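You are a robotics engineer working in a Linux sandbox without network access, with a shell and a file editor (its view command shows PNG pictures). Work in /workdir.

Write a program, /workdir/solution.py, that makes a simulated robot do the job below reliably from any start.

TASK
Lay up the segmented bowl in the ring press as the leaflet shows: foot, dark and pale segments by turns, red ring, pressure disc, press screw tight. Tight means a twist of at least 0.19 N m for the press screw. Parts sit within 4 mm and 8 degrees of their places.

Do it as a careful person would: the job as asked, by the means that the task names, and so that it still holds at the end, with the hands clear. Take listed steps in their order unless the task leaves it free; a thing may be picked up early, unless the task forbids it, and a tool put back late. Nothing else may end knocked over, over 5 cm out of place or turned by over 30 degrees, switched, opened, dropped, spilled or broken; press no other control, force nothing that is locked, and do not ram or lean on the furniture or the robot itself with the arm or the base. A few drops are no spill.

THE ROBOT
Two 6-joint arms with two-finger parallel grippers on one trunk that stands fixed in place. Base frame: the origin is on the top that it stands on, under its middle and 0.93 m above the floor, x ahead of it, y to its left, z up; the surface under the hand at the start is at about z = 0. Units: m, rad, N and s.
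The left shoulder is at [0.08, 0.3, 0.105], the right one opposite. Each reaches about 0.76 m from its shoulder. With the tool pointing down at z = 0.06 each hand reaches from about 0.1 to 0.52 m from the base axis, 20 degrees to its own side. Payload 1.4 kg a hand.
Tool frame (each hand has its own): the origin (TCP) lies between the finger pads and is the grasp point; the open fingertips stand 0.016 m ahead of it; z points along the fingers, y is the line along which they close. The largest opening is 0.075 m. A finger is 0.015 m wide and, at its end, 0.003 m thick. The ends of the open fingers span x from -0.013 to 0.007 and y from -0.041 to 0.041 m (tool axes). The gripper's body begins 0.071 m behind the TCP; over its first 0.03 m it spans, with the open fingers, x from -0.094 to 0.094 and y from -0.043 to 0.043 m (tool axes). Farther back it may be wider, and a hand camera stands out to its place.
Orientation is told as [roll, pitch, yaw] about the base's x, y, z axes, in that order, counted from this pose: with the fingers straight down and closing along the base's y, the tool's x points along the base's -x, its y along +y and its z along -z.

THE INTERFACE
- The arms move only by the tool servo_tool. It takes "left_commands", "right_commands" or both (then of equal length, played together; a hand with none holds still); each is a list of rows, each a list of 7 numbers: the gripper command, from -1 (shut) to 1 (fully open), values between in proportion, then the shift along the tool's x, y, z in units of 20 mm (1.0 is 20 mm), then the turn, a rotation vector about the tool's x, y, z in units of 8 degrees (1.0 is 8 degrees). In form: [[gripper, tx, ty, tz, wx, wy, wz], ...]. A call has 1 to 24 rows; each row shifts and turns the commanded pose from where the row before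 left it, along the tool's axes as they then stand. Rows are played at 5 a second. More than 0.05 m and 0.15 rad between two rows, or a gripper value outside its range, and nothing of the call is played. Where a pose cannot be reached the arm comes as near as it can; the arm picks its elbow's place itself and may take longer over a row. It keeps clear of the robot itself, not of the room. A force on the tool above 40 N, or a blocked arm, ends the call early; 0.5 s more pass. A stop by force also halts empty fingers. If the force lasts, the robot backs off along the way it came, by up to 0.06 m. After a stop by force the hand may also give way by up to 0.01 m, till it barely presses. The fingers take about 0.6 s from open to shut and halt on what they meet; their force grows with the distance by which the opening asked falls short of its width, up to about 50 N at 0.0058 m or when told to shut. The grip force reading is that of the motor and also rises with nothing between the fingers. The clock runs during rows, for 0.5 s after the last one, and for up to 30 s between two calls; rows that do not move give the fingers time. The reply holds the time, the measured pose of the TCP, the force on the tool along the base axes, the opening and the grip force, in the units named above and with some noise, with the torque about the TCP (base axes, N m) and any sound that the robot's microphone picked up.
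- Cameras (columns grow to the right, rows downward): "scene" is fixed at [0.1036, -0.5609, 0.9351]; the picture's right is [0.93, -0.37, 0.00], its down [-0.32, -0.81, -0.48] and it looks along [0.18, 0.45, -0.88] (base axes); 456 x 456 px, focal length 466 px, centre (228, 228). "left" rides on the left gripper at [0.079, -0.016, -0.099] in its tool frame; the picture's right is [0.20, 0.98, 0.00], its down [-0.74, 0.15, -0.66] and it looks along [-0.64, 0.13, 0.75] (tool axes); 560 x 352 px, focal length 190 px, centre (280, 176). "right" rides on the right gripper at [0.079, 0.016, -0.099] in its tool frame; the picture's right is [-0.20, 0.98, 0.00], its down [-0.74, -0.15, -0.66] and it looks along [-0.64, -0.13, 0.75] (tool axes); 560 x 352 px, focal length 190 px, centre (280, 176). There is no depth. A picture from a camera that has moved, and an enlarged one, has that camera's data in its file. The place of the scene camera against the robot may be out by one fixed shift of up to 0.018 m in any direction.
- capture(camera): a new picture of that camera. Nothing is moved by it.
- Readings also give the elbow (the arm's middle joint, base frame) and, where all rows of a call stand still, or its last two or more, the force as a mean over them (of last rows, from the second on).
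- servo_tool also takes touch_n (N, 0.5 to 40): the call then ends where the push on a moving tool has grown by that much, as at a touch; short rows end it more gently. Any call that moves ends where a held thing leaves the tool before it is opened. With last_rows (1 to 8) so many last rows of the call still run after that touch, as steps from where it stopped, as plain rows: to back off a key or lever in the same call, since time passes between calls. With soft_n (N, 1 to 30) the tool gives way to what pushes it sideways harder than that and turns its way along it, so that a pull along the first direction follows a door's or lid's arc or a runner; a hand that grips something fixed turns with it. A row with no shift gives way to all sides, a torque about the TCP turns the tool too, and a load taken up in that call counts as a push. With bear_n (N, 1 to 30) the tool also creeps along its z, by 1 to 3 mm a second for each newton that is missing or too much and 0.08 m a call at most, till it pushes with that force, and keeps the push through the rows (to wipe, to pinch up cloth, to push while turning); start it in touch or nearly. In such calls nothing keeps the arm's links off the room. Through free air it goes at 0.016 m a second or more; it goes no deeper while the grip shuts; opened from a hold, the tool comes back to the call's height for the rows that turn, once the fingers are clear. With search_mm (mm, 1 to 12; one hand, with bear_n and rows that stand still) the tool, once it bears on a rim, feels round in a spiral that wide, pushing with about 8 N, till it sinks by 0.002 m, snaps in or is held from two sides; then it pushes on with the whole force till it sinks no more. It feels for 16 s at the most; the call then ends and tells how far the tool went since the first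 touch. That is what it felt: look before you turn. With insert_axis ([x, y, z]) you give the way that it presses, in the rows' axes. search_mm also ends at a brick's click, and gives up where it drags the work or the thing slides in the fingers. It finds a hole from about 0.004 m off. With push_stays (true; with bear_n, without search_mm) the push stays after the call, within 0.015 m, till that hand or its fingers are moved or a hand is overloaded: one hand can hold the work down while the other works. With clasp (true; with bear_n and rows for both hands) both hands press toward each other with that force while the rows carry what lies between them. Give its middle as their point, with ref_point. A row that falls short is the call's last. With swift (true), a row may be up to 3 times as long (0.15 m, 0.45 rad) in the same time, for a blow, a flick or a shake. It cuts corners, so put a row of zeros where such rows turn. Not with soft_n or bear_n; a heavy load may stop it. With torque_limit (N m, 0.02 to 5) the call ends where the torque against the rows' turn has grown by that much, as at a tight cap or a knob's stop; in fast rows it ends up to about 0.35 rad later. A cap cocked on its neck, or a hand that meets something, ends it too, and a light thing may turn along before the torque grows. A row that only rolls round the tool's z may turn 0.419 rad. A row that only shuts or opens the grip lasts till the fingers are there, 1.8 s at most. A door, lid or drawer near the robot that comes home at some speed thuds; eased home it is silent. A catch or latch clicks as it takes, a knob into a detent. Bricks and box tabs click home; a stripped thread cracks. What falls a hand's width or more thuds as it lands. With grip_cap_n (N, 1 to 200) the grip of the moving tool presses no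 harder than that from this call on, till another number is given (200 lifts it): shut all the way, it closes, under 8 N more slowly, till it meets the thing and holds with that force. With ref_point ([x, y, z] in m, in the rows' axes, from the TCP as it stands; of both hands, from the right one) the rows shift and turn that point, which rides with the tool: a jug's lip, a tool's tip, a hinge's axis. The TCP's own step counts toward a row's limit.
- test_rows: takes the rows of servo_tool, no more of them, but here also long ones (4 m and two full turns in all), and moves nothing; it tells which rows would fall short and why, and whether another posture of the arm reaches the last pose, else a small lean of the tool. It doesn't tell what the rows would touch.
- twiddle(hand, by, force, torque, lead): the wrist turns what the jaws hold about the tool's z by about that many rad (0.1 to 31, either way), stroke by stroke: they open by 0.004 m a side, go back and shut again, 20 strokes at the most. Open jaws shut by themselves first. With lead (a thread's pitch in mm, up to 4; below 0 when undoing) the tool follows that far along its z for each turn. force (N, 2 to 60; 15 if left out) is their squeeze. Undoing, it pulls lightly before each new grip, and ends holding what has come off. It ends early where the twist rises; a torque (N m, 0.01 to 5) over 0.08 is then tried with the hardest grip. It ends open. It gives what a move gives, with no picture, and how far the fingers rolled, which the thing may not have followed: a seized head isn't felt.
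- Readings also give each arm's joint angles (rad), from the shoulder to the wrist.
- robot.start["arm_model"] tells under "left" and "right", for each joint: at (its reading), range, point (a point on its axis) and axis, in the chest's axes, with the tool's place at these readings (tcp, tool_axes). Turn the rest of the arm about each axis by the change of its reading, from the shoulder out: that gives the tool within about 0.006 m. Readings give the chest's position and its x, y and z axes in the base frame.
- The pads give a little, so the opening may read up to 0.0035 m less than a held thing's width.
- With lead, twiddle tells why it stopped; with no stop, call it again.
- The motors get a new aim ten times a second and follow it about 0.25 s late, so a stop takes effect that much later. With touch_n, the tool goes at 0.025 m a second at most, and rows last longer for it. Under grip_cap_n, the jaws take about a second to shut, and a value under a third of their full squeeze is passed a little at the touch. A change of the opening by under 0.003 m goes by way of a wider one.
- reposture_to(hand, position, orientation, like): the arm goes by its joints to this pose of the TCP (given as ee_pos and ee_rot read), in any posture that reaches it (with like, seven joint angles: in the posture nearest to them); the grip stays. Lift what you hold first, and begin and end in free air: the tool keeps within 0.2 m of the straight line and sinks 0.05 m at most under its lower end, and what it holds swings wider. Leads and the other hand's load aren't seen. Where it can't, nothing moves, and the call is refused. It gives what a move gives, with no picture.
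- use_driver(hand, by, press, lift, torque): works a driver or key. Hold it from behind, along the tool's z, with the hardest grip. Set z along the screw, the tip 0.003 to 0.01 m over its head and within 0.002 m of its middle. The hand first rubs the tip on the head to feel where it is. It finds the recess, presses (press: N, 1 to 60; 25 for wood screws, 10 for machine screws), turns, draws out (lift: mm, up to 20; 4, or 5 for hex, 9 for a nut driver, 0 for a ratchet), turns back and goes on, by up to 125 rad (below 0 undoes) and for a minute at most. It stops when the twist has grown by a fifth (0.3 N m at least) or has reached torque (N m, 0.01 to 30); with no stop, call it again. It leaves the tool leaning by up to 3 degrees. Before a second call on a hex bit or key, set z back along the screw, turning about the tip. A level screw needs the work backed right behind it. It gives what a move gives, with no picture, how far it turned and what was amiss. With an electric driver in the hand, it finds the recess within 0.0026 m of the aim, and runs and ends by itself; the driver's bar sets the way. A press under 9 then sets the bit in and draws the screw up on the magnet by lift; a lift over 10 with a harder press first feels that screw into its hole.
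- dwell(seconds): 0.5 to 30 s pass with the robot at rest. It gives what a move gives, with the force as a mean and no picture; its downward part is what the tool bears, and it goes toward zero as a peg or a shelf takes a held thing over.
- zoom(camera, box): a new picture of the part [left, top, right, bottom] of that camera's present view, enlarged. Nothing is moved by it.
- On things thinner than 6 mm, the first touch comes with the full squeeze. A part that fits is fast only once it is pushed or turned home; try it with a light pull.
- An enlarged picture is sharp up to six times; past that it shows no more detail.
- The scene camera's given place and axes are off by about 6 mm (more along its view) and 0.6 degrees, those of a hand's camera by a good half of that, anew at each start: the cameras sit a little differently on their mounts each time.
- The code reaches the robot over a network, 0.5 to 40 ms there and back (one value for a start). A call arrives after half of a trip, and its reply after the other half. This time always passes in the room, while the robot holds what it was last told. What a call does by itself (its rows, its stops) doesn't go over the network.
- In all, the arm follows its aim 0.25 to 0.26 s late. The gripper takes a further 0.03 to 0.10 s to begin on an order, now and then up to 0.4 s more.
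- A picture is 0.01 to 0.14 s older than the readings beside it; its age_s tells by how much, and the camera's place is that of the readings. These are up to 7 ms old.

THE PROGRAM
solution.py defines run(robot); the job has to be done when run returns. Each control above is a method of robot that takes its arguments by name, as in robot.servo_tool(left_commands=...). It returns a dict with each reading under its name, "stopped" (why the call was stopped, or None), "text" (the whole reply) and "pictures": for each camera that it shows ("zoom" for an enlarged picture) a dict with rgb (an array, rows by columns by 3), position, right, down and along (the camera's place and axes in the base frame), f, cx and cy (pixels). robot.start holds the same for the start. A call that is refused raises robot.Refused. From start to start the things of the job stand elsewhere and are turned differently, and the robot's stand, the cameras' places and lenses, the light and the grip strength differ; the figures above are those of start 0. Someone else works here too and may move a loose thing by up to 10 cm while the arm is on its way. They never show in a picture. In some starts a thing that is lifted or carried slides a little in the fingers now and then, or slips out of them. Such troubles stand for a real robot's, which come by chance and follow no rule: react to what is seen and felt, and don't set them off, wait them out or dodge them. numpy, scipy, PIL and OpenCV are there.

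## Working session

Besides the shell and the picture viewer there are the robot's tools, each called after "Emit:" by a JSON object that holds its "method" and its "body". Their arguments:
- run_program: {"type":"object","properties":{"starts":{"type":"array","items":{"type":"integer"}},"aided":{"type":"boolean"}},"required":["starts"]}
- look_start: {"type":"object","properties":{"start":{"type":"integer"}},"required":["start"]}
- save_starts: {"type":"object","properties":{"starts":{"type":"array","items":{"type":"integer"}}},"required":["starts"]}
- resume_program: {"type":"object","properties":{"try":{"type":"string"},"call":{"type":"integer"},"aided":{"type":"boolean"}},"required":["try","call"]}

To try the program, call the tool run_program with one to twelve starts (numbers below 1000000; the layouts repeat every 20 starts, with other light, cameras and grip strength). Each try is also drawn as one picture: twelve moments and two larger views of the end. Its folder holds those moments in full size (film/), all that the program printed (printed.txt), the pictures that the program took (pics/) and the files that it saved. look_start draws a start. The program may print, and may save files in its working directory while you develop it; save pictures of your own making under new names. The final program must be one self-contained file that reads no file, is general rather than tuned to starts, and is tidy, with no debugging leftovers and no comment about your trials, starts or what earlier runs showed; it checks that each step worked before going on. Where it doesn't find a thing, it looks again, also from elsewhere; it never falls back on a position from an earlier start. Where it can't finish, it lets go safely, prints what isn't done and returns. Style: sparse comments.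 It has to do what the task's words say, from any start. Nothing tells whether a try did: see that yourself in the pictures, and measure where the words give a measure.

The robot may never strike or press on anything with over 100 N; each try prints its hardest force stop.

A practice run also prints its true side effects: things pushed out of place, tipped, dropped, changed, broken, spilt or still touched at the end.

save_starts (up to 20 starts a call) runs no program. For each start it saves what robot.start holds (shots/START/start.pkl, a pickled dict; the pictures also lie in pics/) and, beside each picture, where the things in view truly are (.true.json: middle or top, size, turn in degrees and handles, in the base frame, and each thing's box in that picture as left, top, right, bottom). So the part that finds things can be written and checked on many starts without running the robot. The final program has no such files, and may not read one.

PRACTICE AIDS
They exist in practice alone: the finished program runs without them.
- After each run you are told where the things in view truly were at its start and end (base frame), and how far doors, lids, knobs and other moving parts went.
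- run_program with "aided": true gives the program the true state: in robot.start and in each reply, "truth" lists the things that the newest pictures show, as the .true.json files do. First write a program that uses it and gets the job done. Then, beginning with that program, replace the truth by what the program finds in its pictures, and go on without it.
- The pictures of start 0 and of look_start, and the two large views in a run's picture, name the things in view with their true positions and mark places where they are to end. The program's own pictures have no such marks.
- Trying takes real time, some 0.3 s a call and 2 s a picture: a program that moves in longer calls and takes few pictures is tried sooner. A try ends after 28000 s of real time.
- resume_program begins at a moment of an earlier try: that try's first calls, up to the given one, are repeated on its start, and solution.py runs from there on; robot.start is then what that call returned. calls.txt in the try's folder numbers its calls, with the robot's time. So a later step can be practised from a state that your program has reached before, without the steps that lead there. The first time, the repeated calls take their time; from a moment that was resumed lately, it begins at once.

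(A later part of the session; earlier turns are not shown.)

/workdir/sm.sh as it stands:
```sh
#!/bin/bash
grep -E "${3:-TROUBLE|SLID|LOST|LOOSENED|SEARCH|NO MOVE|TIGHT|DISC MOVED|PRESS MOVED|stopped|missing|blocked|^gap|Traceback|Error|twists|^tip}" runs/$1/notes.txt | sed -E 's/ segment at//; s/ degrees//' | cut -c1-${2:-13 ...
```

View /workdir/runs/021_start0/film.png

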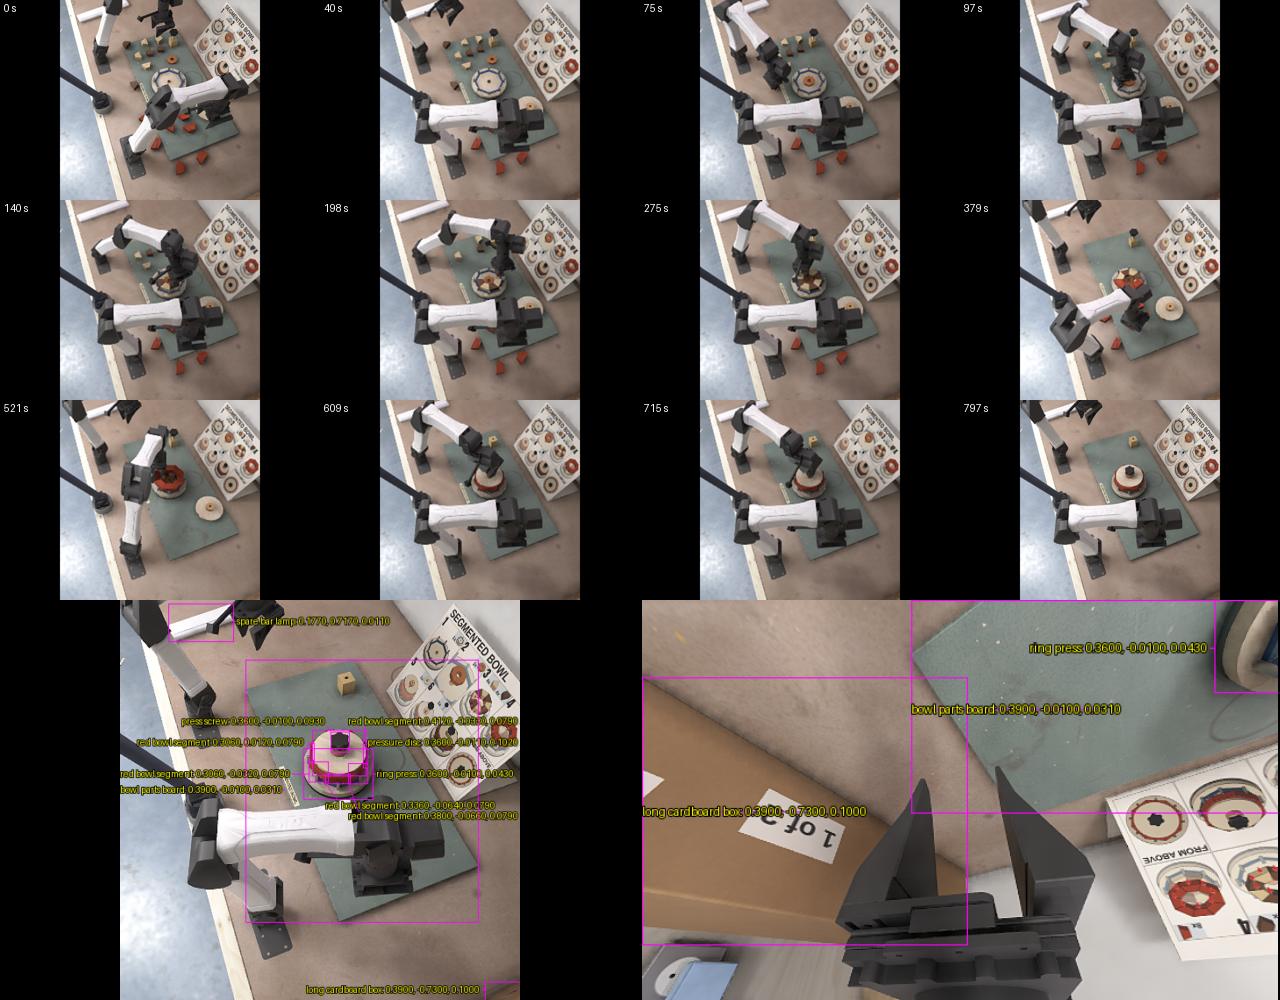

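```bash
cd /workdir && ls runs/021_start0 | grep -v check; grep -E "^MOVE|^seat|slide|laid.*(292|247)" runs/021_start0/notes.txt | sed -E 's/ segment at//; s/ degrees//' | cut -c1-130 | sed -n '/red 202/,$p'; tail -45 runs/021_start0/notes.txt | cut -c1-130
```

```text
calls.txt
film
film.png
notes.txt
pics
printed.txt
records.pkl
replies.pkl
solution.py
MOVE 280 317 red 202.5 right [351.5 -278.6 21.2 0.9 -0.7 1.1] 5 0.798 False
seat [2.4 0.3 -0.6 -0.0 -0.3 -0.3] (0.4 0.1 1.8)
seat [2.1 0.4 -0.7 0.1 -0.1 -0.0] (1 0.7 3)
   laid 359 maple 225 0.747 30 (0.415 0.00247 -0.282) 0.793
MOVE 315 358 red 247.5 right [234.8 -429.2 10.9 -0.4 -0.7 63.7] 15 0.792 False
seat [-0.2 -0.2 -0.5 0.3 1.0 0.1] (0.8 0.8 3.8)
   laid 384 red 247.5 0.857 77 (-0.276 -0.025 -0.703) 0.138
MOVE 338 383 red 292.5 right [348.2 -420.4 10.2 1.0 -1.7 -146.3] 15 0.907 False
   slide (0.665 -1.37 -1.15)
seat [-0.4 -2.7 1.8 -0.3 0.2 0.2] (-1 0 -0.6)
seat [-1.1 -1.5 -0.8 -0.3 -0.5 -0.1] (-0.2 0.4 0.5)
   laid 423 red 247.5 0.732 132 (1.39 0.139 -1.18) 0.53
   laid 423 red 292.5 0.888 76 (-0.683 -1.48 -1.14) 0.431
MOVE 370 422 red 337.5 right [263.3 -238.6 21.9 -0.1 -0.3 122.6] 16 1.32 False
seat [-0.2 -1.1 -0.4 -0.7 -0.7 0.1] (3.5 2.8 1.7)
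   laid 453 red 247.5 0.651 65 (2.8 -0.211 -1.71) 0.554
   laid 453 red 292.5 0.686 118 (2 -1.16 -0.938) 1.18
MOVE 394 453 red 22.5 right [179.8 -131.2 37.5 36.0 -18.6 93.0] 2 4.05 False
seat [0.5 -0.1 -1.4 -0.7 0.4 -0.5] (1.2 -0.4 1.3)
   laid 488 red 247.5 0.832 36 (2.81 1.35 -1.12) 0.535
MOVE 422 487 red 67.5 right [353.1 -220.4 22.1 -0.6 -0.4 -0.3] 7 2.89 False
   laid 500 red 247.5 0.691 98 (0.959 -0.0933 -0.591) 0.711
   laid 500 red 292.5 0.789 69 (2.75 -0.811 -0.199) 0.9
MOVE 434 500 red 67.5 right [355.0 -218.4 22.6 -0.7 -1.5 1.0] 7 2.74 False
seat [0.1 -1.6 0.7 -1.0 -0.6 -0.9] (0.2 1.1 2.2)
   laid 529 red 247.5 0.871 43 (0.959 0.621 -0.371) 0.309
   laid 529 red 292.5 0.833 46 (3.09 -0.928 -0.578) 0.502
MOVE 456 528 red 112.5 right [354.1 -152.2 22.6 -0.2 -0.6 0.2] 6 1.4 False
seat [1.1 -0.1 -0.2 0.0 0.0 -0.0] (0.6 1 -0.2)
   laid 560 red 247.5 0.904 35 (1.23 0.569 -0.489) 0.445
   laid 560 red 292.5 0.735 82 (2.5 -0.621 -0.399) 0.985
MOVE 481 641 red 157.5 right [177.3 -294.7 13.0 -1.5 -1.3 44.8] 221 2.86 [273.3 -155.7 24.2 0.0 0.0 60.0]
MOVE 501 661 red 157.5 right [270.2 -157.8 23.4 -2.0 -0.9 60.0] 5 0.881 False
seat [0.6 0.6 0.8 -1.1 -0.5 -1.1] (0.8 0.7 0)
   laid 693 red 247.5 0.648 100 (0.844 0.106 -0.719) 1.25
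   laid 693 red 292.5 0.713 73 (1.9 -0.993 -0.577) 1.31
   laid 695 red 247.5 0.688 82 (2.2 -0.0583 -1.03) 1.21
   laid 695 red 292.5 0.686 75 (1.5 -0.789 -1.06) 1.91
MOVE 528 695 pressure disc right [487.8 -218.8 36.3 -0.4 0.2 -1.1] 10 1.41 False
seat [0.5 -0.1 -0.5 -0.0 0.0 -0.3] (1.2 1.3 0.3)
   laid 723 red 247.5 0.637 42 (1.54 -0.0236 -0.878) 1.46
   laid 723 red 292.5 0.757 34 (1.15 -0.971 -0.833) 1.69
   laid 725 red 247.5 0.616 75 (0.93 -0.0162 -0.765) 0.979
   laid 725 red 292.5 0.873 31 (1.71 -0.985 -1.09) 1.75
MOVE 553 725 press screw left [489.7 255.0 109.7 1.1 1.3 90.7] 97 1.1 False
disc 808 0.685 0.961 127 [0.1 -0.7 -1.1 -0.2 -0.1 0.1]
knob 808 0.486 0.879 [0.1 0.2 101.6 -0.3 -0.1 78.9]
stroke 123 5.2 (-0.21 0.71 -0.01) 0.0425
disc 815 0.691 0.969 128 [-0.3 0.8 0.0 0.3 0.1 0.0]
knob 815 0.47 0.839 [0.2 0.3 101.1 0.0 -0.3 -41.6]
stroke 123 4.67 (-0.4 0.42 0.02) 0.0422
disc 823 0.661 0.947 131 [0.0 -1.2 0.3 -0.1 0.1 -0.0]
knob 823 0.52 0.913 [0.1 0.2 100.6 0.5 -0.4 -162.3]
stroke 122 4.22 (-0.42 0.33 0.09) 0.0425
disc 830 0.677 0.977 128 [0.0 -0.6 -0.5 0.1 -0.0 0.0]
knob 830 0.39 0.705 [0.2 0.3 100.0 -0.1 -0.0 77.3]
stroke 122 3.63 (-0.36 0.2 0.07) 0.0424
disc 837 0.682 0.96 125 [0.0 0.1 0.4 -0.0 -0.2 0.0]
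knob 837 0.417 0.717 [0.2 0.6 99.7 -0.8 -0.1 -40.0]
stroke 121 3.31 (-0.47 0.18 0.04) 0.0423
disc 844 0.654 0.939 131 [-0.2 -2.2 -0.1 -0.2 0.0 0.1]
knob 844 0.47 0.829 [0.4 0.6 99.1 0.1 -0.4 -161.9]
stroke 123 2.72 (-0.13 0.25 0.03) 0.0429
disc 853 0.683 0.958 119 [1.4 2.8 -0.3 0.0 0.2 -0.0]
knob 853 0.244 0.504 [-1.3 2.1 99.0 0.1 1.1 76.6]
stroke 121 2.6 (-0.11 0.39 0.02) 0.0423
disc 861 0.668 0.95 119 [-1.1 0.2 1.0 -0.0 -0.1 0.0]
knob 861 0.414 0.748 [0.4 0.3 97.9 0.4 -0.2 -42.6]
stroke 121 1.54 (-0.2 0.72 0.08) 0.0426
disc 870 0.692 0.975 119 [0.7 -1.1 -0.8 -0.1 0.1 0.0]
knob 870 0.467 0.882 [0.1 0.2 97.5 0.3 -0.3 -163.0]
stroke 123 1.1 (-0.1 0.23 0.02) 0.0425
disc 877 0.677 0.949 117 [-0.8 1.1 1.0 0.1 -0.1 -0.1]
knob 877 0.464 0.869 [0.5 0.4 96.9 -0.2 -0.2 76.9]
stroke 120 0.471 (-0.45 0.34 0.09) 0.0425
disc 884 0.681 0.958 118 [0.4 0.0 -0.5 0.0 -0.1 0.0]
knob 884 0.46 0.88 [0.1 0.2 96.4 0.2 -0.3 -41.3]
stopped left stopped in row 7 (left hand): the torque grew by the amount asked; the ()
stroke 123 0.0341 (0.09 -0.02 -0.15) 0.0423
disc 891 0.677 0.932 117 [-0.1 -1.8 -0.0 -0.1 0.2 -0.1]
knob 891 0.49 0.858 [-0.4 0.6 96.5 -0.5 -0.6 -83.0]
twists (0.09 0.21 0.21 0.3 0.26 0.32 0.4 0.51 0.45 0.43)
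disc 907 0.683 0.955 112 [-0.8 1.1 0.5 -0.2 -0.3 0.0]
knob 907 0.472 0.906 [-0.1 0.4 96.5 -0.1 -0.5 -100.8]
stopped left stopped in row 2 (left hand): the torque grew by the amount asked; the ()
stroke 119 0.0888 (-0.31 -0.05 -0.41) 0.0424
disc 914 0.679 0.974 116 [-0.6 -0.7 -1.1 0.3 0.1 0.1]
knob 914 0.426 0.809 [0.1 0.4 96.5 0.1 -0.2 -105.2]
twists (0.55 0.57 0.61)
route 0.17 0.00182 (0.0103 0.03)
```

```bash
cd /workdir && grep -E "^MOVE|^seat|slide|laid.*(247)" runs/021_start5/notes.txt | sed -E 's/ segment at//; s/ degrees//' | cut -c1-130 | sed -n '/red 202/,$p'; grep CHECKP runs/021_start5/notes.txt | tail -1; ls -la --time-style=full-iso runs/021_start5/notes.txt runs/021_start0/notes.txt solution.py
```

```text
MOVE 361 441 red 202.5 right [266.9 -350.9 23.7 -0.5 0.6 160.4] 15 0.64 False
seat [0.4 0.5 -1.0 0.4 -0.1 -0.2] (0.5 0.5 2.5)
MOVE 381 466 red 247.5 right [160.9 -590.9 10.8 -0.0 -0.4 44.9] 15 0.584 False
seat [0.5 0.5 -0.5 -0.2 -0.3 0.1] (0.1 -0.5 3.4)
   laid 495 red 247.5 0.885 82 (0.596 0.474 -0.324) 0.223
MOVE 405 495 red 292.5 right [159.4 -374.0 10.7 -0.4 -0.7 48.2] 15 1.03 False
seat [-0.8 -1.2 -0.2 -0.3 -0.1 -0.1] (0.6 0.5 2.1)
   laid 525 red 247.5 0.796 131 (0.386 0.232 -0.837) 0.588
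MOVE 430 525 red 337.5 right [164.1 -464.1 14.7 16.7 0.7 -127.2] 14 1.72 False
seat [-0.9 0.2 -0.5 -0.7 -0.6 0.1] (0.5 0.6 2.7)
   laid 554 red 247.5 0.725 70 (2.01 0.829 -1.61) 2.04
MOVE 452 553 red 22.5 right [345.1 -421.4 23.2 0.2 0.1 -1.6] 5 0.829 False
seat [-1.3 -0.4 0.8 0.4 0.2 0.6] (1 0 3.5)
   laid 580 red 247.5 0.759 72 (1 2.21 -1.03) 1.76
MOVE 474 579 red 67.5 right [343.6 -486.2 22.6 -0.2 -0.4 -1.2] 5 0.725 False
seat [-0.8 0.1 0.7 0.3 0.5 0.3] (0.5 0.5 4.6)
   laid 606 red 247.5 0.652 96 (-0.182 0.56 0.317) 1.52
MOVE 496 605 red 112.5 right [346.2 -355.7 23.2 -0.1 -0.5 -1.3] 5 0.687 False
seat [0.3 -0.1 0.1 -0.0 -0.2 -0.0] (0.7 1.2 0.1)
   laid 630 red 247.5 0.82 63 (-0.305 0.734 -0.749) 1.59
   laid 630 red 112.5 0.796 113 (0.0291 0.124 -0.88) 0.247
MOVE 515 629 red 157.5 right [287.0 -603.5 17.4 24.7 1.8 -10.2] 6 1.78 False
seat [-0.5 0.5 0.2 2.5 -0.5 -2.0] (0.6 0.4 3.6)
   laid 656 red 247.5 0.661 102 (0.315 0.102 -0.772) 0.929
   laid 658 red 247.5 0.918 36 (0.181 0.702 -0.638) 0.763
   laid 661 red 247.5 0.789 80 (1.1 0.651 -0.281) 1.29
   laid 664 red 247.5 0.814 80 (1.29 0.63 -0.198) 1.36
MOVE 543 664 pressure disc right [480.4 -425.0 37.3 -0.2 -0.3 0.1] 156 1 False
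seat [0.7 -0.3 -0.1 -0.0 -0.1 0.4] (0.1 -0.2 1.3)
   laid 684 red 247.5 0.863 42 (1.41 0.599 -0.129) 1.22
   laid 686 red 247.5 0.863 46 (1.39 0.557 -0.183) 1.31
MOVE 561 686 press screw right [493.5 50.1 108.6 -0.5 -0.3 28.1] 1 2.26 False
CHECKPOINT 18 call 686 t 561 cpu 55.2
-rw-r--r-- 1 agent agent  46865 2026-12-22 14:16:25.301858006 +0000 runs/021_start0/notes.txt
-rw-r--r-- 1 agent agent  49550 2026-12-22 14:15:59.565857065 +0000 runs/021_start5/notes.txt
-rw-r--r-- 1 agent agent 106490 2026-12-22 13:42:34.307250008 +0000 solution.py
```

Emit:
{"method": "run_program", "body": {"starts": [1,2,3,4,6,8,12,15]}}

```text
start 1: the program ran to its end; ended at 886 s after 1221 calls; force stops 0; side effects: none; picture: runs/022_start1/film.png
truly, at the start (base frame, m): eight-sided bowl foot middle [0.41, 0.147, 0.018], turned -90.0 degrees; walnut bowl segment middle [0.177, 0.208, 0.013], turned 89.0 degrees; maple bowl segment middle [0.265, 0.23, 0.025], turned -90.0 degrees; walnut bowl segment middle [0.252, 0.342, 0.025], turned -89.0 degrees; maple bowl segment middle [0.335, 0.145, 0.025], turned -90.0 degrees; walnut bowl segment middle [0.328, 0.241, 0.025], turned 5.0 degrees; maple bowl segment middle [0.334, 0.295, 0.025], turned -172.0 degrees; walnut bowl segment middle [0.405, 0.236, 0.025], turned -90.0 degrees; maple bowl segment middle [0.426, 0.387, 0.013], turned -8.0 degrees; red bowl segment middle [0.215, -0.091, 0.025], turned 40.0 degrees; red bowl segment middle [0.269, -0.227, 0.025], turned 175.0 degrees; red bowl segment middle [0.176, -0.288, 0.017], turned -159.0 degrees; red bowl segment middle [0.23, -0.365, 0.025], turned -46.0 degrees; red bowl segment middle [0.358, -0.152, 0.025], turned 0.0 degrees; red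 bowl segment middle [0.358, -0.217, 0.025], turned 0.0 degrees; red bowl segment middle [0.358, -0.282, 0.025], turned 0.0 degrees
truly, at the end (base frame, m): red bowl segment middle [0.306, -0.032, 0.079], turned 113.0 degrees; red bowl segment middle [0.336, -0.064, 0.079], turned 158.0 degrees; red bowl segment middle [0.306, 0.012, 0.079], turned 68.0 degrees; red bowl segment middle [0.383, -0.064, 0.079], turned -158.0 degrees; red bowl segment middle [0.414, -0.032, 0.079], turned -113.0 degrees; pressure disc middle [0.36, -0.01, 0.102], turned -60.0 degrees; press screw middle [0.36, -0.01, 0.093], turned 104.0 degrees; long cardboard box middle [0.39, -0.73, 0.1], turned -178.0 degrees; ring press middle [0.36, -0.01, 0.043], turned -90.0 degrees; spare bar lamp middle [0.177, 0.717, 0.011], turned -172.0 degrees; bowl parts board middle [0.39, -0.01, 0.031], turned -90.0 degrees
red segment at 22.5 degrees: the way is blocked
red segment at 157.5 degrees: the way is blocked
red segment at 157.5 degrees: the hand met something
The bowl is laid up and the press screw is tight.

start 2: the program ran to its end; ended at 1579 s after 1981 calls; force stops 0; side effects: none; picture: runs/022_start2/film.png
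truly, at the start (base frame, m): eight-sided bowl foot middle [0.44, 0.267, 0.018], turned 72.0 degrees; walnut bowl segment middle [0.216, 0.237, 0.025], turned 75.0 degrees; maple bowl segment middle [0.188, 0.329, 0.013], turned 138.0 degrees; walnut bowl segment middle [0.172, 0.413, 0.013], turned 124.0 degrees; maple bowl segment middle [0.355, 0.27, 0.025], turned 104.0 degrees; walnut bowl segment middle [0.347, 0.344, 0.025], turned 116.0 degrees; maple bowl segment middle [0.335, 0.415, 0.025], turned -90.0 degrees; walnut bowl segment middle [0.428, 0.355, 0.025], turned 165.0 degrees; maple bowl segment middle [0.401, 0.45, 0.025], turned -69.0 degrees; red bowl segment middle [0.195, -0.043, 0.019], turned -107.0 degrees; red bowl segment middle [0.292, -0.071, 0.025], turned -76.0 degrees; red bowl segment middle [0.178, -0.206, 0.017], turned -36.0 degrees; red bowl segment middle [0.358, -0.052, 0.025], turned 0.0 degrees; red bowl segment middle [0.358, -0.117, 0.025], turned 0.0 degrees; red bowl segment middle [0.358, -0.182, 0.025], turned 0.0 degrees; red bowl segment middle [0.31, -0.308, 0.013], turned -115.0 degrees
truly, at the end (base frame, m): eight-sided bowl foot middle [0.36, 0.09, 0.048], turned 89.0 degrees; walnut bowl segment middle [0.359, 0.044, 0.055], turned 179.0 degrees; maple bowl segment middle [0.328, 0.121, 0.055], turned 44.0 degrees; walnut bowl segment middle [0.406, 0.089, 0.055], turned -90.0 degrees; maple bowl segment middle [0.327, 0.058, 0.055], turned 134.0 degrees; walnut bowl segment middle [0.314, 0.09, 0.055], turned 89.0 degrees; maple bowl segment middle [0.392, 0.058, 0.055], turned -136.0 degrees; walnut bowl segment middle [0.36, 0.135, 0.055], turned -1.0 degrees; maple bowl segment middle [0.393, 0.122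, 0.055], turned -45.0 degrees; red bowl segment middle [0.194, -0.043, 0.019], turned -106.0 degrees; red bowl segment middle [0.292, -0.071, 0.025], turned -76.0 degrees; red bowl segment middle [0.265, -0.182, 0.025], turned 0.0 degrees; red bowl segment middle [0.358, -0.052, 0.025], turned 0.0 degrees; red bowl segment middle [0.358, -0.117, 0.025], turned 0.0 degrees; red bowl segment middle [0.358, -0.182, 0.025], turned 0.0 degrees; red bowl segment middle [0.31, -0.308, 0.013], turned -115.0 degrees
walnut segment at 270 degrees: the part is not where it was
Not done: walnut segment at 90 degrees, red segment at 202.5 degrees, red segment at 247.5 degrees, red segment at 292.5 degrees, red segment at 337.5 degrees, red segment at 22.5 degrees, red segment at 67.5 degrees, red segment at 112.5 degrees, red segment at 157.5 degrees, pressure disc, press screw, tightening

start 3: the program ran to its end; ended at 738 s after 1065 calls; force stops 0; side effects: none; picture: runs/022_start3/film.png
truly, at the start (base frame, m): eight-sided bowl foot middle [0.41, 0.047, 0.018], turned -90.0 degrees; walnut bowl segment middle [0.211, 0.028, 0.025], turned -62.0 degrees; maple bowl segment middle [0.171, 0.137, 0.013], turned -75.0 degrees; walnut bowl segment middle [0.199, 0.22, 0.02], turned -82.0 degrees; maple bowl segment middle [0.335, 0.045, 0.025], turned -90.0 degrees; walnut bowl segment middle [0.339, 0.111, 0.025], turned 172.0 degrees; maple bowl segment middle [0.333, 0.263, 0.025], turned -161.0 degrees; walnut bowl segment middle [0.405, 0.136, 0.025], turned -90.0 degrees; maple bowl segment middle [0.405, 0.22, 0.025], turned -90.0 degrees; red bowl segment middle [0.265, -0.317, 0.025], turned 0.0 degrees; red bowl segment middle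 [0.28, -0.418, 0.025], turned -55.0 degrees; red bowl segment middle [0.169, -0.449, 0.013], turned 82.0 degrees; red bowl segment middle [0.358, -0.252, 0.025], turned 0.0 degrees; red bowl segment middle [0.358, -0.317, 0.025], turned 0.0 degrees; red bowl segment middle [0.358, -0.382, 0.025], turned 0.0 degrees; red bowl segment middle [0.32, -0.505, 0.019], turned -31.0 degrees
truly, at the end (base frame, m): walnut bowl segment middle [0.359, -0.156, 0.054], turned 180.0 degrees; maple bowl segment middle [0.327, -0.142, 0.054], turned 134.0 degrees; red bowl segment middle [0.308, -0.089, 0.079], turned 67.0 degrees; red bowl segment middle [0.414, -0.088, 0.079], turned -68.0 degrees; red bowl segment middle [0.306, -0.133, 0.079], turned 112.0 degrees; red bowl segment middle [0.338, -0.164, 0.079], turned 157.0 degrees; red bowl segment middle [0.383, -0.056, 0.079], turned -23.0 degrees; red bowl segment middle [0.382, -0.164, 0.079], turned -157.0 degrees; red bowl segment middle [0.414, -0.133, 0.079], turned -113.0 degrees; red bowl segment middle [0.339, -0.057, 0.079], turned 22.0 degrees; pressure disc middle [0.36, -0.11, 0.102], turned -58.0 degrees; press screw middle [0.502, 0.083, 0.026], turned -57.0 degrees; ring press middle [0.36, -0.11, 0.043], turned -90.0 degrees; spare bar lamp middle [0.177, 0.617, 0.011], turned -172.0 degrees; bowl parts board middle [0.39, -0.11, 0.031], turned -90.0 degrees
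walnut segment at 90 degrees: the part lies otherwise than thought
red segment at 157.5 degrees: the hand met something
press screw: the part lies otherwise than thought
Not done: press screw, tightening

start 4: the program ran to its end; ended at 674 s after 1032 calls; force stops 0; side effects: none; picture: runs/022_start4/film.png
truly, at the start (base frame, m): eight-sided bowl foot middle [0.436, 0.15, 0.018], turned 94.0 degrees; walnut bowl segment middle [0.191, 0.165, 0.018], turned -42.0 degrees; maple bowl segment middle [0.179, 0.249, 0.017], turned -77.0 degrees; walnut bowl segment middle [0.216, 0.392, 0.017], turned -2.0 degrees; maple bowl segment middle [0.352, 0.159, 0.025], turned 2.0 degrees; walnut bowl segment middle [0.337, 0.238, 0.025], turned 86.0 degrees; maple bowl segment middle [0.34, 0.379, 0.021], turned -68.0 degrees; walnut bowl segment middle [0.405, 0.236, 0.025], turned -90.0 degrees; maple bowl segment middle [0.443, 0.365, 0.025], turned -102.0 degrees; red bowl segment middle [0.254, -0.162, 0.025], turned -167.0 degrees; red bowl segment middle [0.265, -0.217, 0.025], turned 0.0 degrees; red bowl segment middle [0.183, -0.353, 0.016], turned -5.0 degrees; red bowl segment middle [0.251, -0.412, 0.013], turned 155.0 degrees; red bowl segment middle [0.338, -0.154, 0.025], turned 155.0 degrees; red bowl segment middle [0.358, -0.217, 0.025], turned 0.0 degrees; red bowl segment middle [0.344, -0.283, 0.025], turned 169.0 degrees
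truly, at the end (base frame, m): eight-sided bowl foot middle [0.36, -0.01, 0.048], turned 90.0 degrees; walnut bowl segment middle [0.406, -0.01, 0.055], turned -90.0 degrees; maple bowl segment middle [0.329, 0.022, 0.055], turned -137.0 degrees; walnut bowl segment middle [0.361, 0.036, 0.055], turned 179.0 degrees; maple bowl segment middle [0.392, -0.043, 0.055], turned -135.0 degrees; walnut bowl segment middle [0.314, -0.01, 0.055], turned 89.0 degrees; maple bowl segment middle [0.393, 0.022, 0.055], turned -45.0 degrees; walnut bowl segment middle [0.359, -0.056, 0.055], turned -179.0 degrees; maple bowl segment middle [0.327, -0.042, 0.055], turned 135.0 degrees; red bowl segment middle [0.337, -0.064, 0.08], turned 157.0 degrees; red bowl segment middle [0.306, -0.032, 0.08], turned 112.0 degrees; red bowl segment middle [0.239, -0.336, 0.025], turned -102.0 degrees; red bowl segment middle [0.381, -0.064, 0.08], turned -158.0 degrees; red bowl segment middle [0.412, 0.011, 0.08], turned -68.0 degrees; red bowl segment middle [0.382, 0.044, 0.08], turned -23.0 degrees; red bowl segment middle [0.412, -0.033, 0.08], turned -113.0 degrees
maple segment at 225 degrees: the part lies otherwise than thought
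walnut segment at 0 degrees: the part lies otherwise than thought
red segment at 157.5 degrees: the part lies otherwise than thought
red segment at 157.5 degrees: the part lies otherwise than thought
red segment at 157.5 degrees: the part lies otherwise than thought
red segment at 157.5 degrees: the part lies otherwise than thought
red segment at 157.5 degrees: the part lies otherwise than thought
red segment at 157.5 degrees: the part lies otherwise than thought
red segment at 157.5 degrees: the part lies otherwise than thought
red segment at 157.5 degrees: the held part cannot be made out
Not done: red segment at 157.5 degrees, pressure disc, press screw, tightening

start 6: the program ran to its end; ended at 691 s after 755 calls; force stops 0; side effects: none; picture: runs/022_start6/film.png
truly, at the start (base frame, m): eight-sided bowl foot middle [0.41, -0.053, 0.018], turned -90.0 degrees; walnut bowl segment middle [0.177, -0.095, 0.013], turned -120.0 degrees; maple bowl segment middle [0.201, 0.01, 0.022], turned 24.0 degrees; walnut bowl segment middle [0.188, 0.142, 0.013], turned 12.0 degrees; maple bowl segment middle [0.335, -0.055, 0.025], turned -90.0 degrees; walnut bowl segment middle [0.33, 0.012, 0.025], turned 44.0 degrees; maple bowl segment middle [0.335, 0.115, 0.025], turned -90.0 degrees; walnut bowl segment middle [0.405, 0.036, 0.025], turned -90.0 degrees; maple bowl segment middle [0.418, 0.148, 0.025], turned -163.0 degrees; red bowl segment middle [0.174, -0.386, 0.013], turned 121.0 degrees; red bowl segment middle [0.265, -0.417, 0.025], turned 0.0 degrees; red bowl segment middle [0.193, -0.491, 0.013], turned 88.0 degrees; red bowl segment middle [0.185, -0.594, 0.013], turned -100.0 degrees; red bowl segment middle [0.358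, -0.352, 0.025], turned 0.0 degrees; red bowl segment middle [0.354, -0.409, 0.025], turned -28.0 degrees; red bowl segment middle [0.358, -0.482, 0.025], turned 0.0 degrees
truly, at the end (base frame, m): walnut bowl segment middle [0.314, -0.21, 0.054], turned 90.0 degrees; maple bowl segment middle [0.328, -0.242, 0.054], turned 135.0 degrees; maple bowl segment middle [0.328, -0.178, 0.054], turned 45.0 degrees; red bowl segment middle [0.38, -0.264, 0.079], turned -158.0 degrees; red bowl segment middle [0.306, -0.232, 0.079], turned 112.0 degrees; red bowl segment middle [0.414, -0.189, 0.079], turned -68.0 degrees; red bowl segment middle [0.307, -0.188, 0.079], turned 67.0 degrees; red bowl segment middle [0.338, -0.156, 0.079], turned 23.0 degrees; red bowl segment middle [0.383, -0.157, 0.079], turned -23.0 degrees; red bowl segment middle [0.336, -0.263, 0.079], turned 157.0 degrees; pressure disc middle [0.358, -0.211, 0.102], turned -53.0 degrees; press screw middle [0.499, -0.037, 0.026], turned 179.0 degrees; ring press middle [0.36, -0.21, 0.043], turned -90.0 degrees; bowl parts board middle [0.39, -0.21, 0.031], turned -90.0 degrees
maple segment at 315 degrees: the part lies otherwise than thought
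Not done: press screw, tightening

start 8: the program ran to its end; ended at 784 s after 867 calls; force stops 0; side effects: none; picture: runs/022_start8/film.png
truly, at the start (base frame, m): eight-sided bowl foot middle [0.423, 0.151, 0.018], turned 139.0 degrees; walnut bowl segment middle [0.215, 0.145, 0.025], turned -90.0 degrees; maple bowl segment middle [0.19, 0.25, 0.025], turned -69.0 degrees; walnut bowl segment middle [0.187, 0.35, 0.025], turned 1.0 degrees; maple bowl segment middle [0.323, 0.132, 0.025], turned 152.0 degrees; walnut bowl segment middle [0.257, 0.243, 0.025], turned -14.0 degrees; maple bowl segment middle [0.279, 0.395, 0.013], turned 177.0 degrees; walnut bowl segment middle [0.355, 0.236, 0.025], turned -90.0 degrees; maple bowl segment middle [0.402, 0.395, 0.017], turned 14.0 degrees; red bowl segment middle [0.215, -0.282, 0.025], turned 0.0 degrees; red bowl segment middle [0.227, -0.418, 0.013], turned 13.0 degrees; red bowl segment middle [0.308, -0.152, 0.025], turned 0.0 degrees; red bowl segment middle [0.308, -0.217, 0.025], turned 0.0 degrees; red bowl segment middle [0.289, -0.285, 0.025], turned 96.0 degrees; red bowl segment middle [0.323, -0.421, 0.013], turned 94.0 degrees; pressure disc middle [0.443, -0.22, 0.029], turned -90.0 degrees
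truly, at the end (base frame, m): maple bowl segment middle [0.342, 0.022, 0.054], turned -45.0 degrees; red bowl segment middle [0.363, -0.034, 0.079], turned -113.0 degrees; red bowl segment middle [0.365, 0.01, 0.079], turned -65.0 degrees; red bowl segment middle [0.335, 0.043, 0.079], turned -21.0 degrees; red bowl segment middle [0.287, -0.064, 0.079], turned 157.0 degrees; pressure disc middle [0.31, -0.01, 0.102], turned -47.0 degrees; press screw middle [0.31, -0.01, 0.093], turned -17.0 degrees; ring press middle [0.31, -0.01, 0.043], turned -90.0 degrees; long cardboard box middle [0.34, -0.73, 0.1], turned -178.0 degrees; bowl parts board middle [0.34, -0.01, 0.031], turned -90.0 degrees; spare bar lamp middle [0.127, 0.717, 0.011], turned -172.0 degrees
foot: the part is not where it was
foot: the part is not where it was
The bowl is laid up and the press screw is tight.

start 12: the program ran to its end; ended at 864 s after 879 calls; force stops 0; side effects: none; picture: runs/022_start12/film.png
truly, at the start (base frame, m): eight-sided bowl foot middle [0.421, 0.083, 0.018], turned -87.0 degrees; walnut bowl segment middle [0.201, 0.105, 0.022], turned 29.0 degrees; walnut bowl segment middle [0.304, 0.263, 0.025], turned -177.0 degrees; maple bowl segment middle [0.333, 0.081, 0.025], turned -53.0 degrees; walnut bowl segment middle [0.335, 0.18, 0.025], turned -90.0 degrees; maple bowl segment middle [0.326, 0.343, 0.013], turned 57.0 degrees; walnut bowl segment middle [0.385, 0.163, 0.025], turned 85.0 degrees; maple bowl segment middle [0.441, 0.341, 0.013], turned -39.0 degrees; red bowl segment middle [0.204, -0.131, 0.023], turned 17.0 degrees; red bowl segment middle [0.245, -0.216, 0.025], turned -156.0 degrees; red bowl segment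 middle [0.265, -0.332, 0.025], turned 0.0 degrees; red bowl segment middle [0.174, -0.346, 0.016], turned 73.0 degrees; red bowl segment middle [0.358, -0.202, 0.025], turned 0.0 degrees; red bowl segment middle [0.332, -0.264, 0.025], turned 30.0 degrees; red bowl segment middle [0.358, -0.332, 0.025], turned 0.0 degrees; red bowl segment middle [0.358, -0.397, 0.025], turned 0.0 degrees
truly, at the end (base frame, m): walnut bowl segment middle [0.36, -0.106, 0.054], turned 180.0 degrees; maple bowl segment middle [0.327, -0.092, 0.054], turned 135.0 degrees; red bowl segment middle [0.338, -0.114, 0.079], turned 157.0 degrees; red bowl segment middle [0.413, -0.082, 0.079], turned -113.0 degrees; red bowl segment middle [0.382, -0.115, 0.079], turned -158.0 degrees; pressure disc middle [0.359, -0.06, 0.102], turned -58.0 degrees; press screw middle [0.36, -0.06, 0.093], turned -71.0 degrees; ring press middle [0.36, -0.06, 0.043], turned -90.0 degrees; spare bar lamp middle [0.177, 0.667, 0.011], turned -172.0 degrees; bowl parts board middle [0.39, -0.06, 0.031], turned -90.0 degrees
foot: the part has slipped out
foot: the way is blocked
walnut segment at 270 degrees: the way is blocked
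red segment at 337.5 degrees: the part has slipped out
red segment at 337.5 degrees: the way is blocked
The bowl is laid up and the press screw is tight.

start 15: the program ran to its end; ended at 998 s after 1548 calls; force stops 0; side effects: none; picture: runs/022_start15/film.png
truly, at the start (base frame, m): eight-sided bowl foot middle [0.41, 0.147, 0.018], turned -90.0 degrees; walnut bowl segment middle [0.167, 0.143, 0.013], turned -133.0 degrees; maple bowl segment middle [0.285, 0.221, 0.025], turned 95.0 degrees; walnut bowl segment middle [0.196, 0.337, 0.021], turned 146.0 degrees; maple bowl segment middle [0.335, 0.145, 0.025], turned -90.0 degrees; walnut bowl segment middle [0.335, 0.23, 0.025], turned -90.0 degrees; maple bowl segment middle [0.365, 0.306, 0.025], turned 14.0 degrees; walnut bowl segment middle [0.405, 0.236, 0.025], turned -90.0 degrees; maple bowl segment middle [0.384, 0.383, 0.013], turned -2.0 degrees; red bowl segment middle [0.265, -0.152, 0.025], turned 0.0 degrees; red bowl segment middle [0.176, -0.222, 0.016], turned 83.0 degrees; red bowl segment middle [0.167, -0.321, 0.013], turned 66.0 degrees; red bowl segment middle [0.291, -0.391, 0.023], turned -102.0 degrees; red bowl segment middle [0.358, -0.152, 0.025], turned 0.0 degrees; red bowl segment middle [0.358, -0.217, 0.025], turned 0.0 degrees; red bowl segment middle [0.358, -0.282, 0.025], turned 0.0 degrees
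truly, at the end (base frame, m): walnut bowl segment middle [0.36, -0.056, 0.054], turned -180.0 degrees; maple bowl segment middle [0.392, 0.022, 0.054], turned -45.0 degrees; red bowl segment middle [0.336, -0.064, 0.079], turned 159.0 degrees; red bowl segment middle [0.382, 0.044, 0.079], turned -22.0 degrees; red bowl segment middle [0.413, -0.034, 0.079], turned -112.0 degrees; red bowl segment middle [0.38, -0.065, 0.079], turned -156.0 degrees; red bowl segment middle [0.413, 0.013, 0.079], turned -67.0 degrees; pressure disc middle [0.359, -0.01, 0.102], turned -66.0 degrees; press screw middle [0.36, -0.01, 0.093], turned -17.0 degrees; ring press middle [0.36, -0.01, 0.043], turned -90.0 degrees; long cardboard box middle [0.39, -0.73, 0.1], turned -178.0 degrees; bowl parts board middle [0.39, -0.01, 0.031], turned -90.0 degrees; end chest top drawer middle [0.164, -0.63, -0.145], slid to 0.0 (shut 0.0, open 0.42)
truly, parts that move: end chest top drawer slides from 0 (shut) to 420 (open) mm: 0 at the start, 0 to 0 on the way, 0 at the end
walnut segment at 270 degrees: the part is not where it was
walnut segment at 90 degrees: the hand met something
walnut segment at 90 degrees: the hand met something
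walnut segment at 90 degrees: the hand met something
walnut segment at 90 degrees: the hand met something
red segment at 112.5 degrees: the part lies otherwise than thought
The bowl is laid up and the press screw is tight.
```

```bash
cd /workdir; ls -la --time-style=full-iso runs/022_start*/notes.txt | awk '{print $7,$9}'; cp -r src src_v3; grep -nE "^MOVE|LOOSENED|TROUBLE|NO MOVE|SEARCH" runs/022_start2/notes.txt | sed -E 's/ segment at//; s/ degrees//' | cut -c1-140 | sed -n '8,22p'; grep -E "laid.*walnut segment at 90" runs/022_start2/notes.txt | head -20; grep -A25 -m1 "MOVE.*walnut segment at 90" runs/022_start2/notes.txt | cut -c1-120
```

```text
15:04:45.989964024 runs/022_start1/notes.txt
15:02:51.613959844 runs/022_start12/notes.txt
15:07:51.285970796 runs/022_start15/notes.txt
15:21:47.130001346 runs/022_start2/notes.txt
14:56:30.541945916 runs/022_start3/notes.txt
14:54:33.557941640 runs/022_start4/notes.txt
14:54:50.373942255 runs/022_start6/notes.txt
15:01:00.945955799 runs/022_start8/notes.txt
315:MOVE 197 228 walnut 0 left [165.6 407.4 17.9 -0.7 5.7 123.2] 5 1.02 False
354:MOVE 222 255 maple 45 left [394.2 450.0 21.2 0.4 -0.3 -68.5] 5 0.82 False
394:MOVE 244 281 walnut 90 left [421.9 351.5 21.8 -0.4 1.1 164.2] 17 2.42 [310.0 290.0 24.2 0.0 0.0 90.0]
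405:MOVE 264 301 walnut 90 left [309.9 288.1 23.4 -0.3 0.4 90.4] 5 0.591 False
446:MOVE 287 326 maple 135 left [179.2 328.9 11.5 1.0 -0.7 138.6] 15 1.06 False
532:LOOSENED walnut 90
535:SEARCH walnut 90
588:SEARCH walnut 90
630:SEARCH walnut 90
684:SEARCH walnut 90
727:SEARCH walnut 90
774:SEARCH walnut 90
819:SEARCH walnut 90
863:SEARCH walnut 90
908:SEARCH walnut 90
   laid 326 walnut segment at 90 degrees 0.688 97 (-1.91 -1.34 2.7) 2.34
   laid 354 walnut segment at 90 degrees 0.549 71 (-0.271 -0.0375 0.641) 2
   laid 356 walnut segment at 90 degrees 0.452 95 (0.171 0.213 3.83) 2.89
   laid 359 walnut segment at 90 degrees 0.638 36 (0.141 1.11 3.28) 2.79
   laid 362 walnut segment at 90 degrees 0.605 63 (1.91 1.56 2.52) 2.26
MOVE 244 281 walnut segment at 90 degrees left [421.9 351.5 21.8 -0.4 1.1 164.2] 17 2.42 [310.0 290.0 24.2 0.0 0.0 90.0]
route 0.11 0.00214 (0.0201 0.0232)
near 286 0.731 0.983 [0.4 -1.1 1.1 -0.4 -2.7 0.8]
near 289 0.724 0.965 [-0.8 1.7 -0.7 0.2 -0.1 -0.4]
grasp off [0.8 0.2 -0.0 0.1 0.1 0.0]
hold 293 0.732 0.944 [0.2 0.1 -0.3 0.4 -0.0 -0.5] gap 0.0319
in hand [0.2 0.1 -0.3 0.4 -0.0 -0.5]
route 0 0.000375 (0.0146 0.028)
hold 295 0.825 0.977 [-0.9 -0.2 -0.7 0.8 1.1 -0.4] gap 0.0319
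set down [0.7 0.3 -0.8 0.0 0.0 0.4]
CHECKPOINT 7 call 301 t 264 cpu 27.5
MOVE 264 301 walnut segment at 90 degrees left [309.9 288.1 23.4 -0.3 0.4 90.4] 5 0.591 False
route 0 0.00186 (0.02 0.03)
near 306 0.745 0.948 [1.1 0.1 0.1 -0.8 0.4 0.2]
near 308 0.744 0.939 [-0.4 -0.3 0.1 0.2 0.0 -0.1]
grasp off [-0.5 0.5 -0.1 0.0 -0.1 -0.0]
hold 311 0.76 0.966 [-0.1 0.0 -0.0 -0.6 -0.1 1.5] gap 0.0321
in hand [-0.1 0.0 -0.0 -0.6 -0.1 1.5]
route 0.14 0.002 (0.0187 0.0153)
hold 313 0.849 0.989 [0.2 -0.0 -0.2 -0.1 0.4 -0.0] gap 0.0321
press 313 (0.545 0.746 339)
press off [-0.5 -0.9 -0.1 0.1 0.1 -0.2]
hold 315 0.842 0.977 [-0.1 -0.0 0.0 0.1 0.1 0.0] gap 0.0321
press 315 (0.524 0.763 317)
press off [0.2 0.7 -0.4 0.0 -0.0 -0.0]
steer [0.7 0.1 -0.7 0.3 -0.1 0.3]
```

```bash
cd /workdir && cat rv.py | head -30; python rv.py 022_start2 326 354 356 359; sed -n 436,445p runs/022_start2/notes.txt | cut -c1-120; sed -n 474,534p runs/022_start2/notes.txt | cut -c1-120 | sed -E 's/ segment at//; s/ degrees//'
```

```text
"""rv.py run n1 n2 ... : draw the recorded model on pictures"""
from dv import *
import sys,os
from PIL import Image
def stream(path):
    out=[]
    with open(path,'rb') as f:
        while True:
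            try: out.append(pickle.load(f))
            except Exception: return out
def rundir(r):
    g=sorted(glob.glob('/workdir/runs/*%s'%r)); return g[-1]
_P={}
def picture(run,n):
    if run not in _P:
        ns=[c+1 for c,name,_,_ in stream(run+'/replies.pkl') if name in('capture','zoom')]
        fs=sorted((f for f in glob.glob(run+'/pics/*.png')),key=lambda f:int(os.path.basename(f).split('_')[0]))
        _P[run]=dict(zip(ns,fs[len(fs)-len(ns):]))
    f=_P[run][n]; j=json.load(open(f[:-3]+'json'))
    return dict(rgb=np.array(Image.open(f).convert('RGB')),**{k:j[k] for k in j if k!='rgb'})
KN={k.name:k for k in KINDS}
def getview(run,n,R=None):
    R=R or stream(run+'/records.pkl'); rs=[r for r in R if r['n']==n]
    p=picture(run,n)
    if not rs: return View(p,camera_of(p),np.zeros(2,np.float32)),None
    r=rs[-1]; v=View(p,r['camera'],r['cast']); v.number=n
    v.hand=[(hand_shape(r.get('gap',33)),r['hand'])]
    return v,r
def overlay(run,n,R=None,k=2):
    v,r=getview(run,n,R); im=draw(v,[],k,text=str(n))
press 326 (0.571 0.844 371)
press off [0.5 0.3 0.6 -0.1 0.0 0.1]
   laid 326 foot 0.739 72 (0.278 0.176 0.0566) 0.0635
   laid 326 walnut segment at 180 degrees 0.618 63 (0.935 -0.286 -0.96) 0.487
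   laid 326 maple segment at 225 degrees 0.785 79 (1.35 -0.093 0.183) 0.924
   laid 326 walnut segment at 270 degrees 0.698 59 (1.71 -0.194 -0.46) 0.652
   laid 326 maple segment at 315 degrees 0.717 71 (-0.0664 -0.16 -0.0402) 1.01
   laid 326 maple segment at 45 degrees 0.575 35 (0.563 -0.378 0.365) 0.902
   laid 326 walnut segment at 90 degrees 0.688 97 (-1.91 -1.34 2.7) 2.34
CHECKPOINT 8 call 325 t 287 cpu 29.9
press off [0.1 0.0 -0.1 0.0 -0.1 0.0]
seat [0.5 -0.9 0.5 -0.2 -0.2 -0.0] (-0.5 0 3)
press 354 (0.493 0.716 451)
press off [0.5 1.2 0.8 0.1 0.1 0.2]
   laid 354 foot 0.629 41 (-0.585 0.142 -0.204) 0.404
   laid 354 walnut 180 0.664 40 (-0.23 0.539 -0.875) 1.07
   laid 354 maple 225 0.582 45 (0.965 -0.331 0.513) 0.772
   laid 354 walnut 270 0.589 58 (1.6 0.156 0.0302) 0.965
   laid 354 maple 315 0.778 61 (0.153 0.0681 0.0185) 0.841
   laid 354 walnut 0 0.9 48 (0.812 -0.124 0.299) 0.392
   laid 354 maple 45 0.665 99 (1 -0.151 -0.38) 0.318
   laid 354 walnut 90 0.549 71 (-0.271 -0.0375 0.641) 2
   laid 354 maple 135 0.746 73 (0.4 -0.718 0.832) 1.15
route 0 0.002 (0.0188 0.03)
press 356 (0.57 0.788 509)
press off [-0.4 -0.6 0.2 0.1 0.1 -0.1]
   laid 356 foot 0.75 42 (-0.307 0.0717 -0.0133) 1.17
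   laid 356 maple 225 0.553 56 (1.1 -0.118 0.189) 0.9
   laid 356 walnut 270 0.645 58 (1.73 -0.163 -0.28) 1.6
   laid 356 maple 315 0.819 60 (0.312 -0.144 0.0748) 0.727
   laid 356 walnut 0 0.777 37 (0.812 -0.398 -0.317) 0.485
   laid 356 maple 45 0.611 31 (1.05 -0.296 -0.354) 0.216
   laid 356 walnut 90 0.452 95 (0.171 0.213 3.83) 2.89
   laid 356 maple 135 0.815 65 (0.366 -0.411 1.19) 1.12
route 0 0.012 (0.03 0.03)
press 359 (0.609 0.831 480)
press off [1.2 1.0 0.3 0.2 -0.0 0.2]
   laid 359 foot 0.517 46 (-0.396 -0.0117 -0.2) 0.879
   laid 359 walnut 180 0.834 28 (-0.235 0.253 -1.1) 1.41
   laid 359 maple 225 0.404 52 (0.806 -0.277 0.112) 0.688
   laid 359 walnut 270 0.581 61 (1.58 -0.247 -0.271) 1.55
   laid 359 maple 315 0.796 64 (-0.0237 -0.0639 0.0453) 0.86
   laid 359 walnut 0 0.859 53 (0.818 -0.0482 0.139) 0.413
   laid 359 maple 45 0.818 87 (0.599 0.0316 -0.385) 0.165
   laid 359 walnut 90 0.638 36 (0.141 1.11 3.28) 2.79
   laid 359 maple 135 0.951 55 (0.804 -0.955 1.41) 1.3
route 0 0.012 (0.03 0.03)
press 362 (0.572 0.797 354)
press off [0.4 1.1 -0.1 -0.0 0.1 0.1]
   laid 362 foot 0.795 38 (-0.581 0.212 -0.282) 1.52
   laid 362 maple 225 0.692 76 (1.06 -0.193 0.529) 0.671
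   laid 362 walnut 270 0.583 62 (1.29 0.041 -0.00567) 1.7
   laid 362 maple 315 0.846 36 (0.138 -0.0168 0.123) 0.817
   laid 362 walnut 0 0.393 29 (0.196 0.00303 -0.106) 0.271
   laid 362 maple 45 0.781 43 (0.927 -0.2 -0.221) 0.577
   laid 362 walnut 90 0.605 63 (1.91 1.56 2.52) 2.26
   laid 362 maple 135 0.807 39 (0.754 -0.585 1.17) 0.877
route 0 0.012 (0.03 0.03)
press 365 (0.569 0.79 496)
press off [-0.6 -0.3 0.8 0.0 -0.2 0.1]
   laid 365 foot 0.764 34 (-0.439 -0.147 -0.0695) 1.26
   laid 365 walnut 180 0.513 39 (-0.00625 -0.0114 -1.32) 1.45
   laid 365 maple 225 0.719 66 (0.938 0.497 0.414) 1.61
   laid 365 walnut 270 0.603 60 (0.981 -0.059 -0.284) 2.38
   laid 365 maple 315 0.55 67 (0.0388 0.0882 0.0702) 0.896
   laid 365 walnut 0 0.55 59 (1.58 -0.236 0.0475) 0.469
   laid 365 maple 45 0.872 60 (0.933 0.103 -0.293) 0.225
   laid 365 maple 135 0.854 84 (-0.296 -1.28 -0.581) 1.43
LOOSENED walnut 90
gone 367 walnut [354.2 134.4 57.0 0.5 -2.1 0.4]
CHECKPOINT 8 call 366 t 317 cpu 36.4
```

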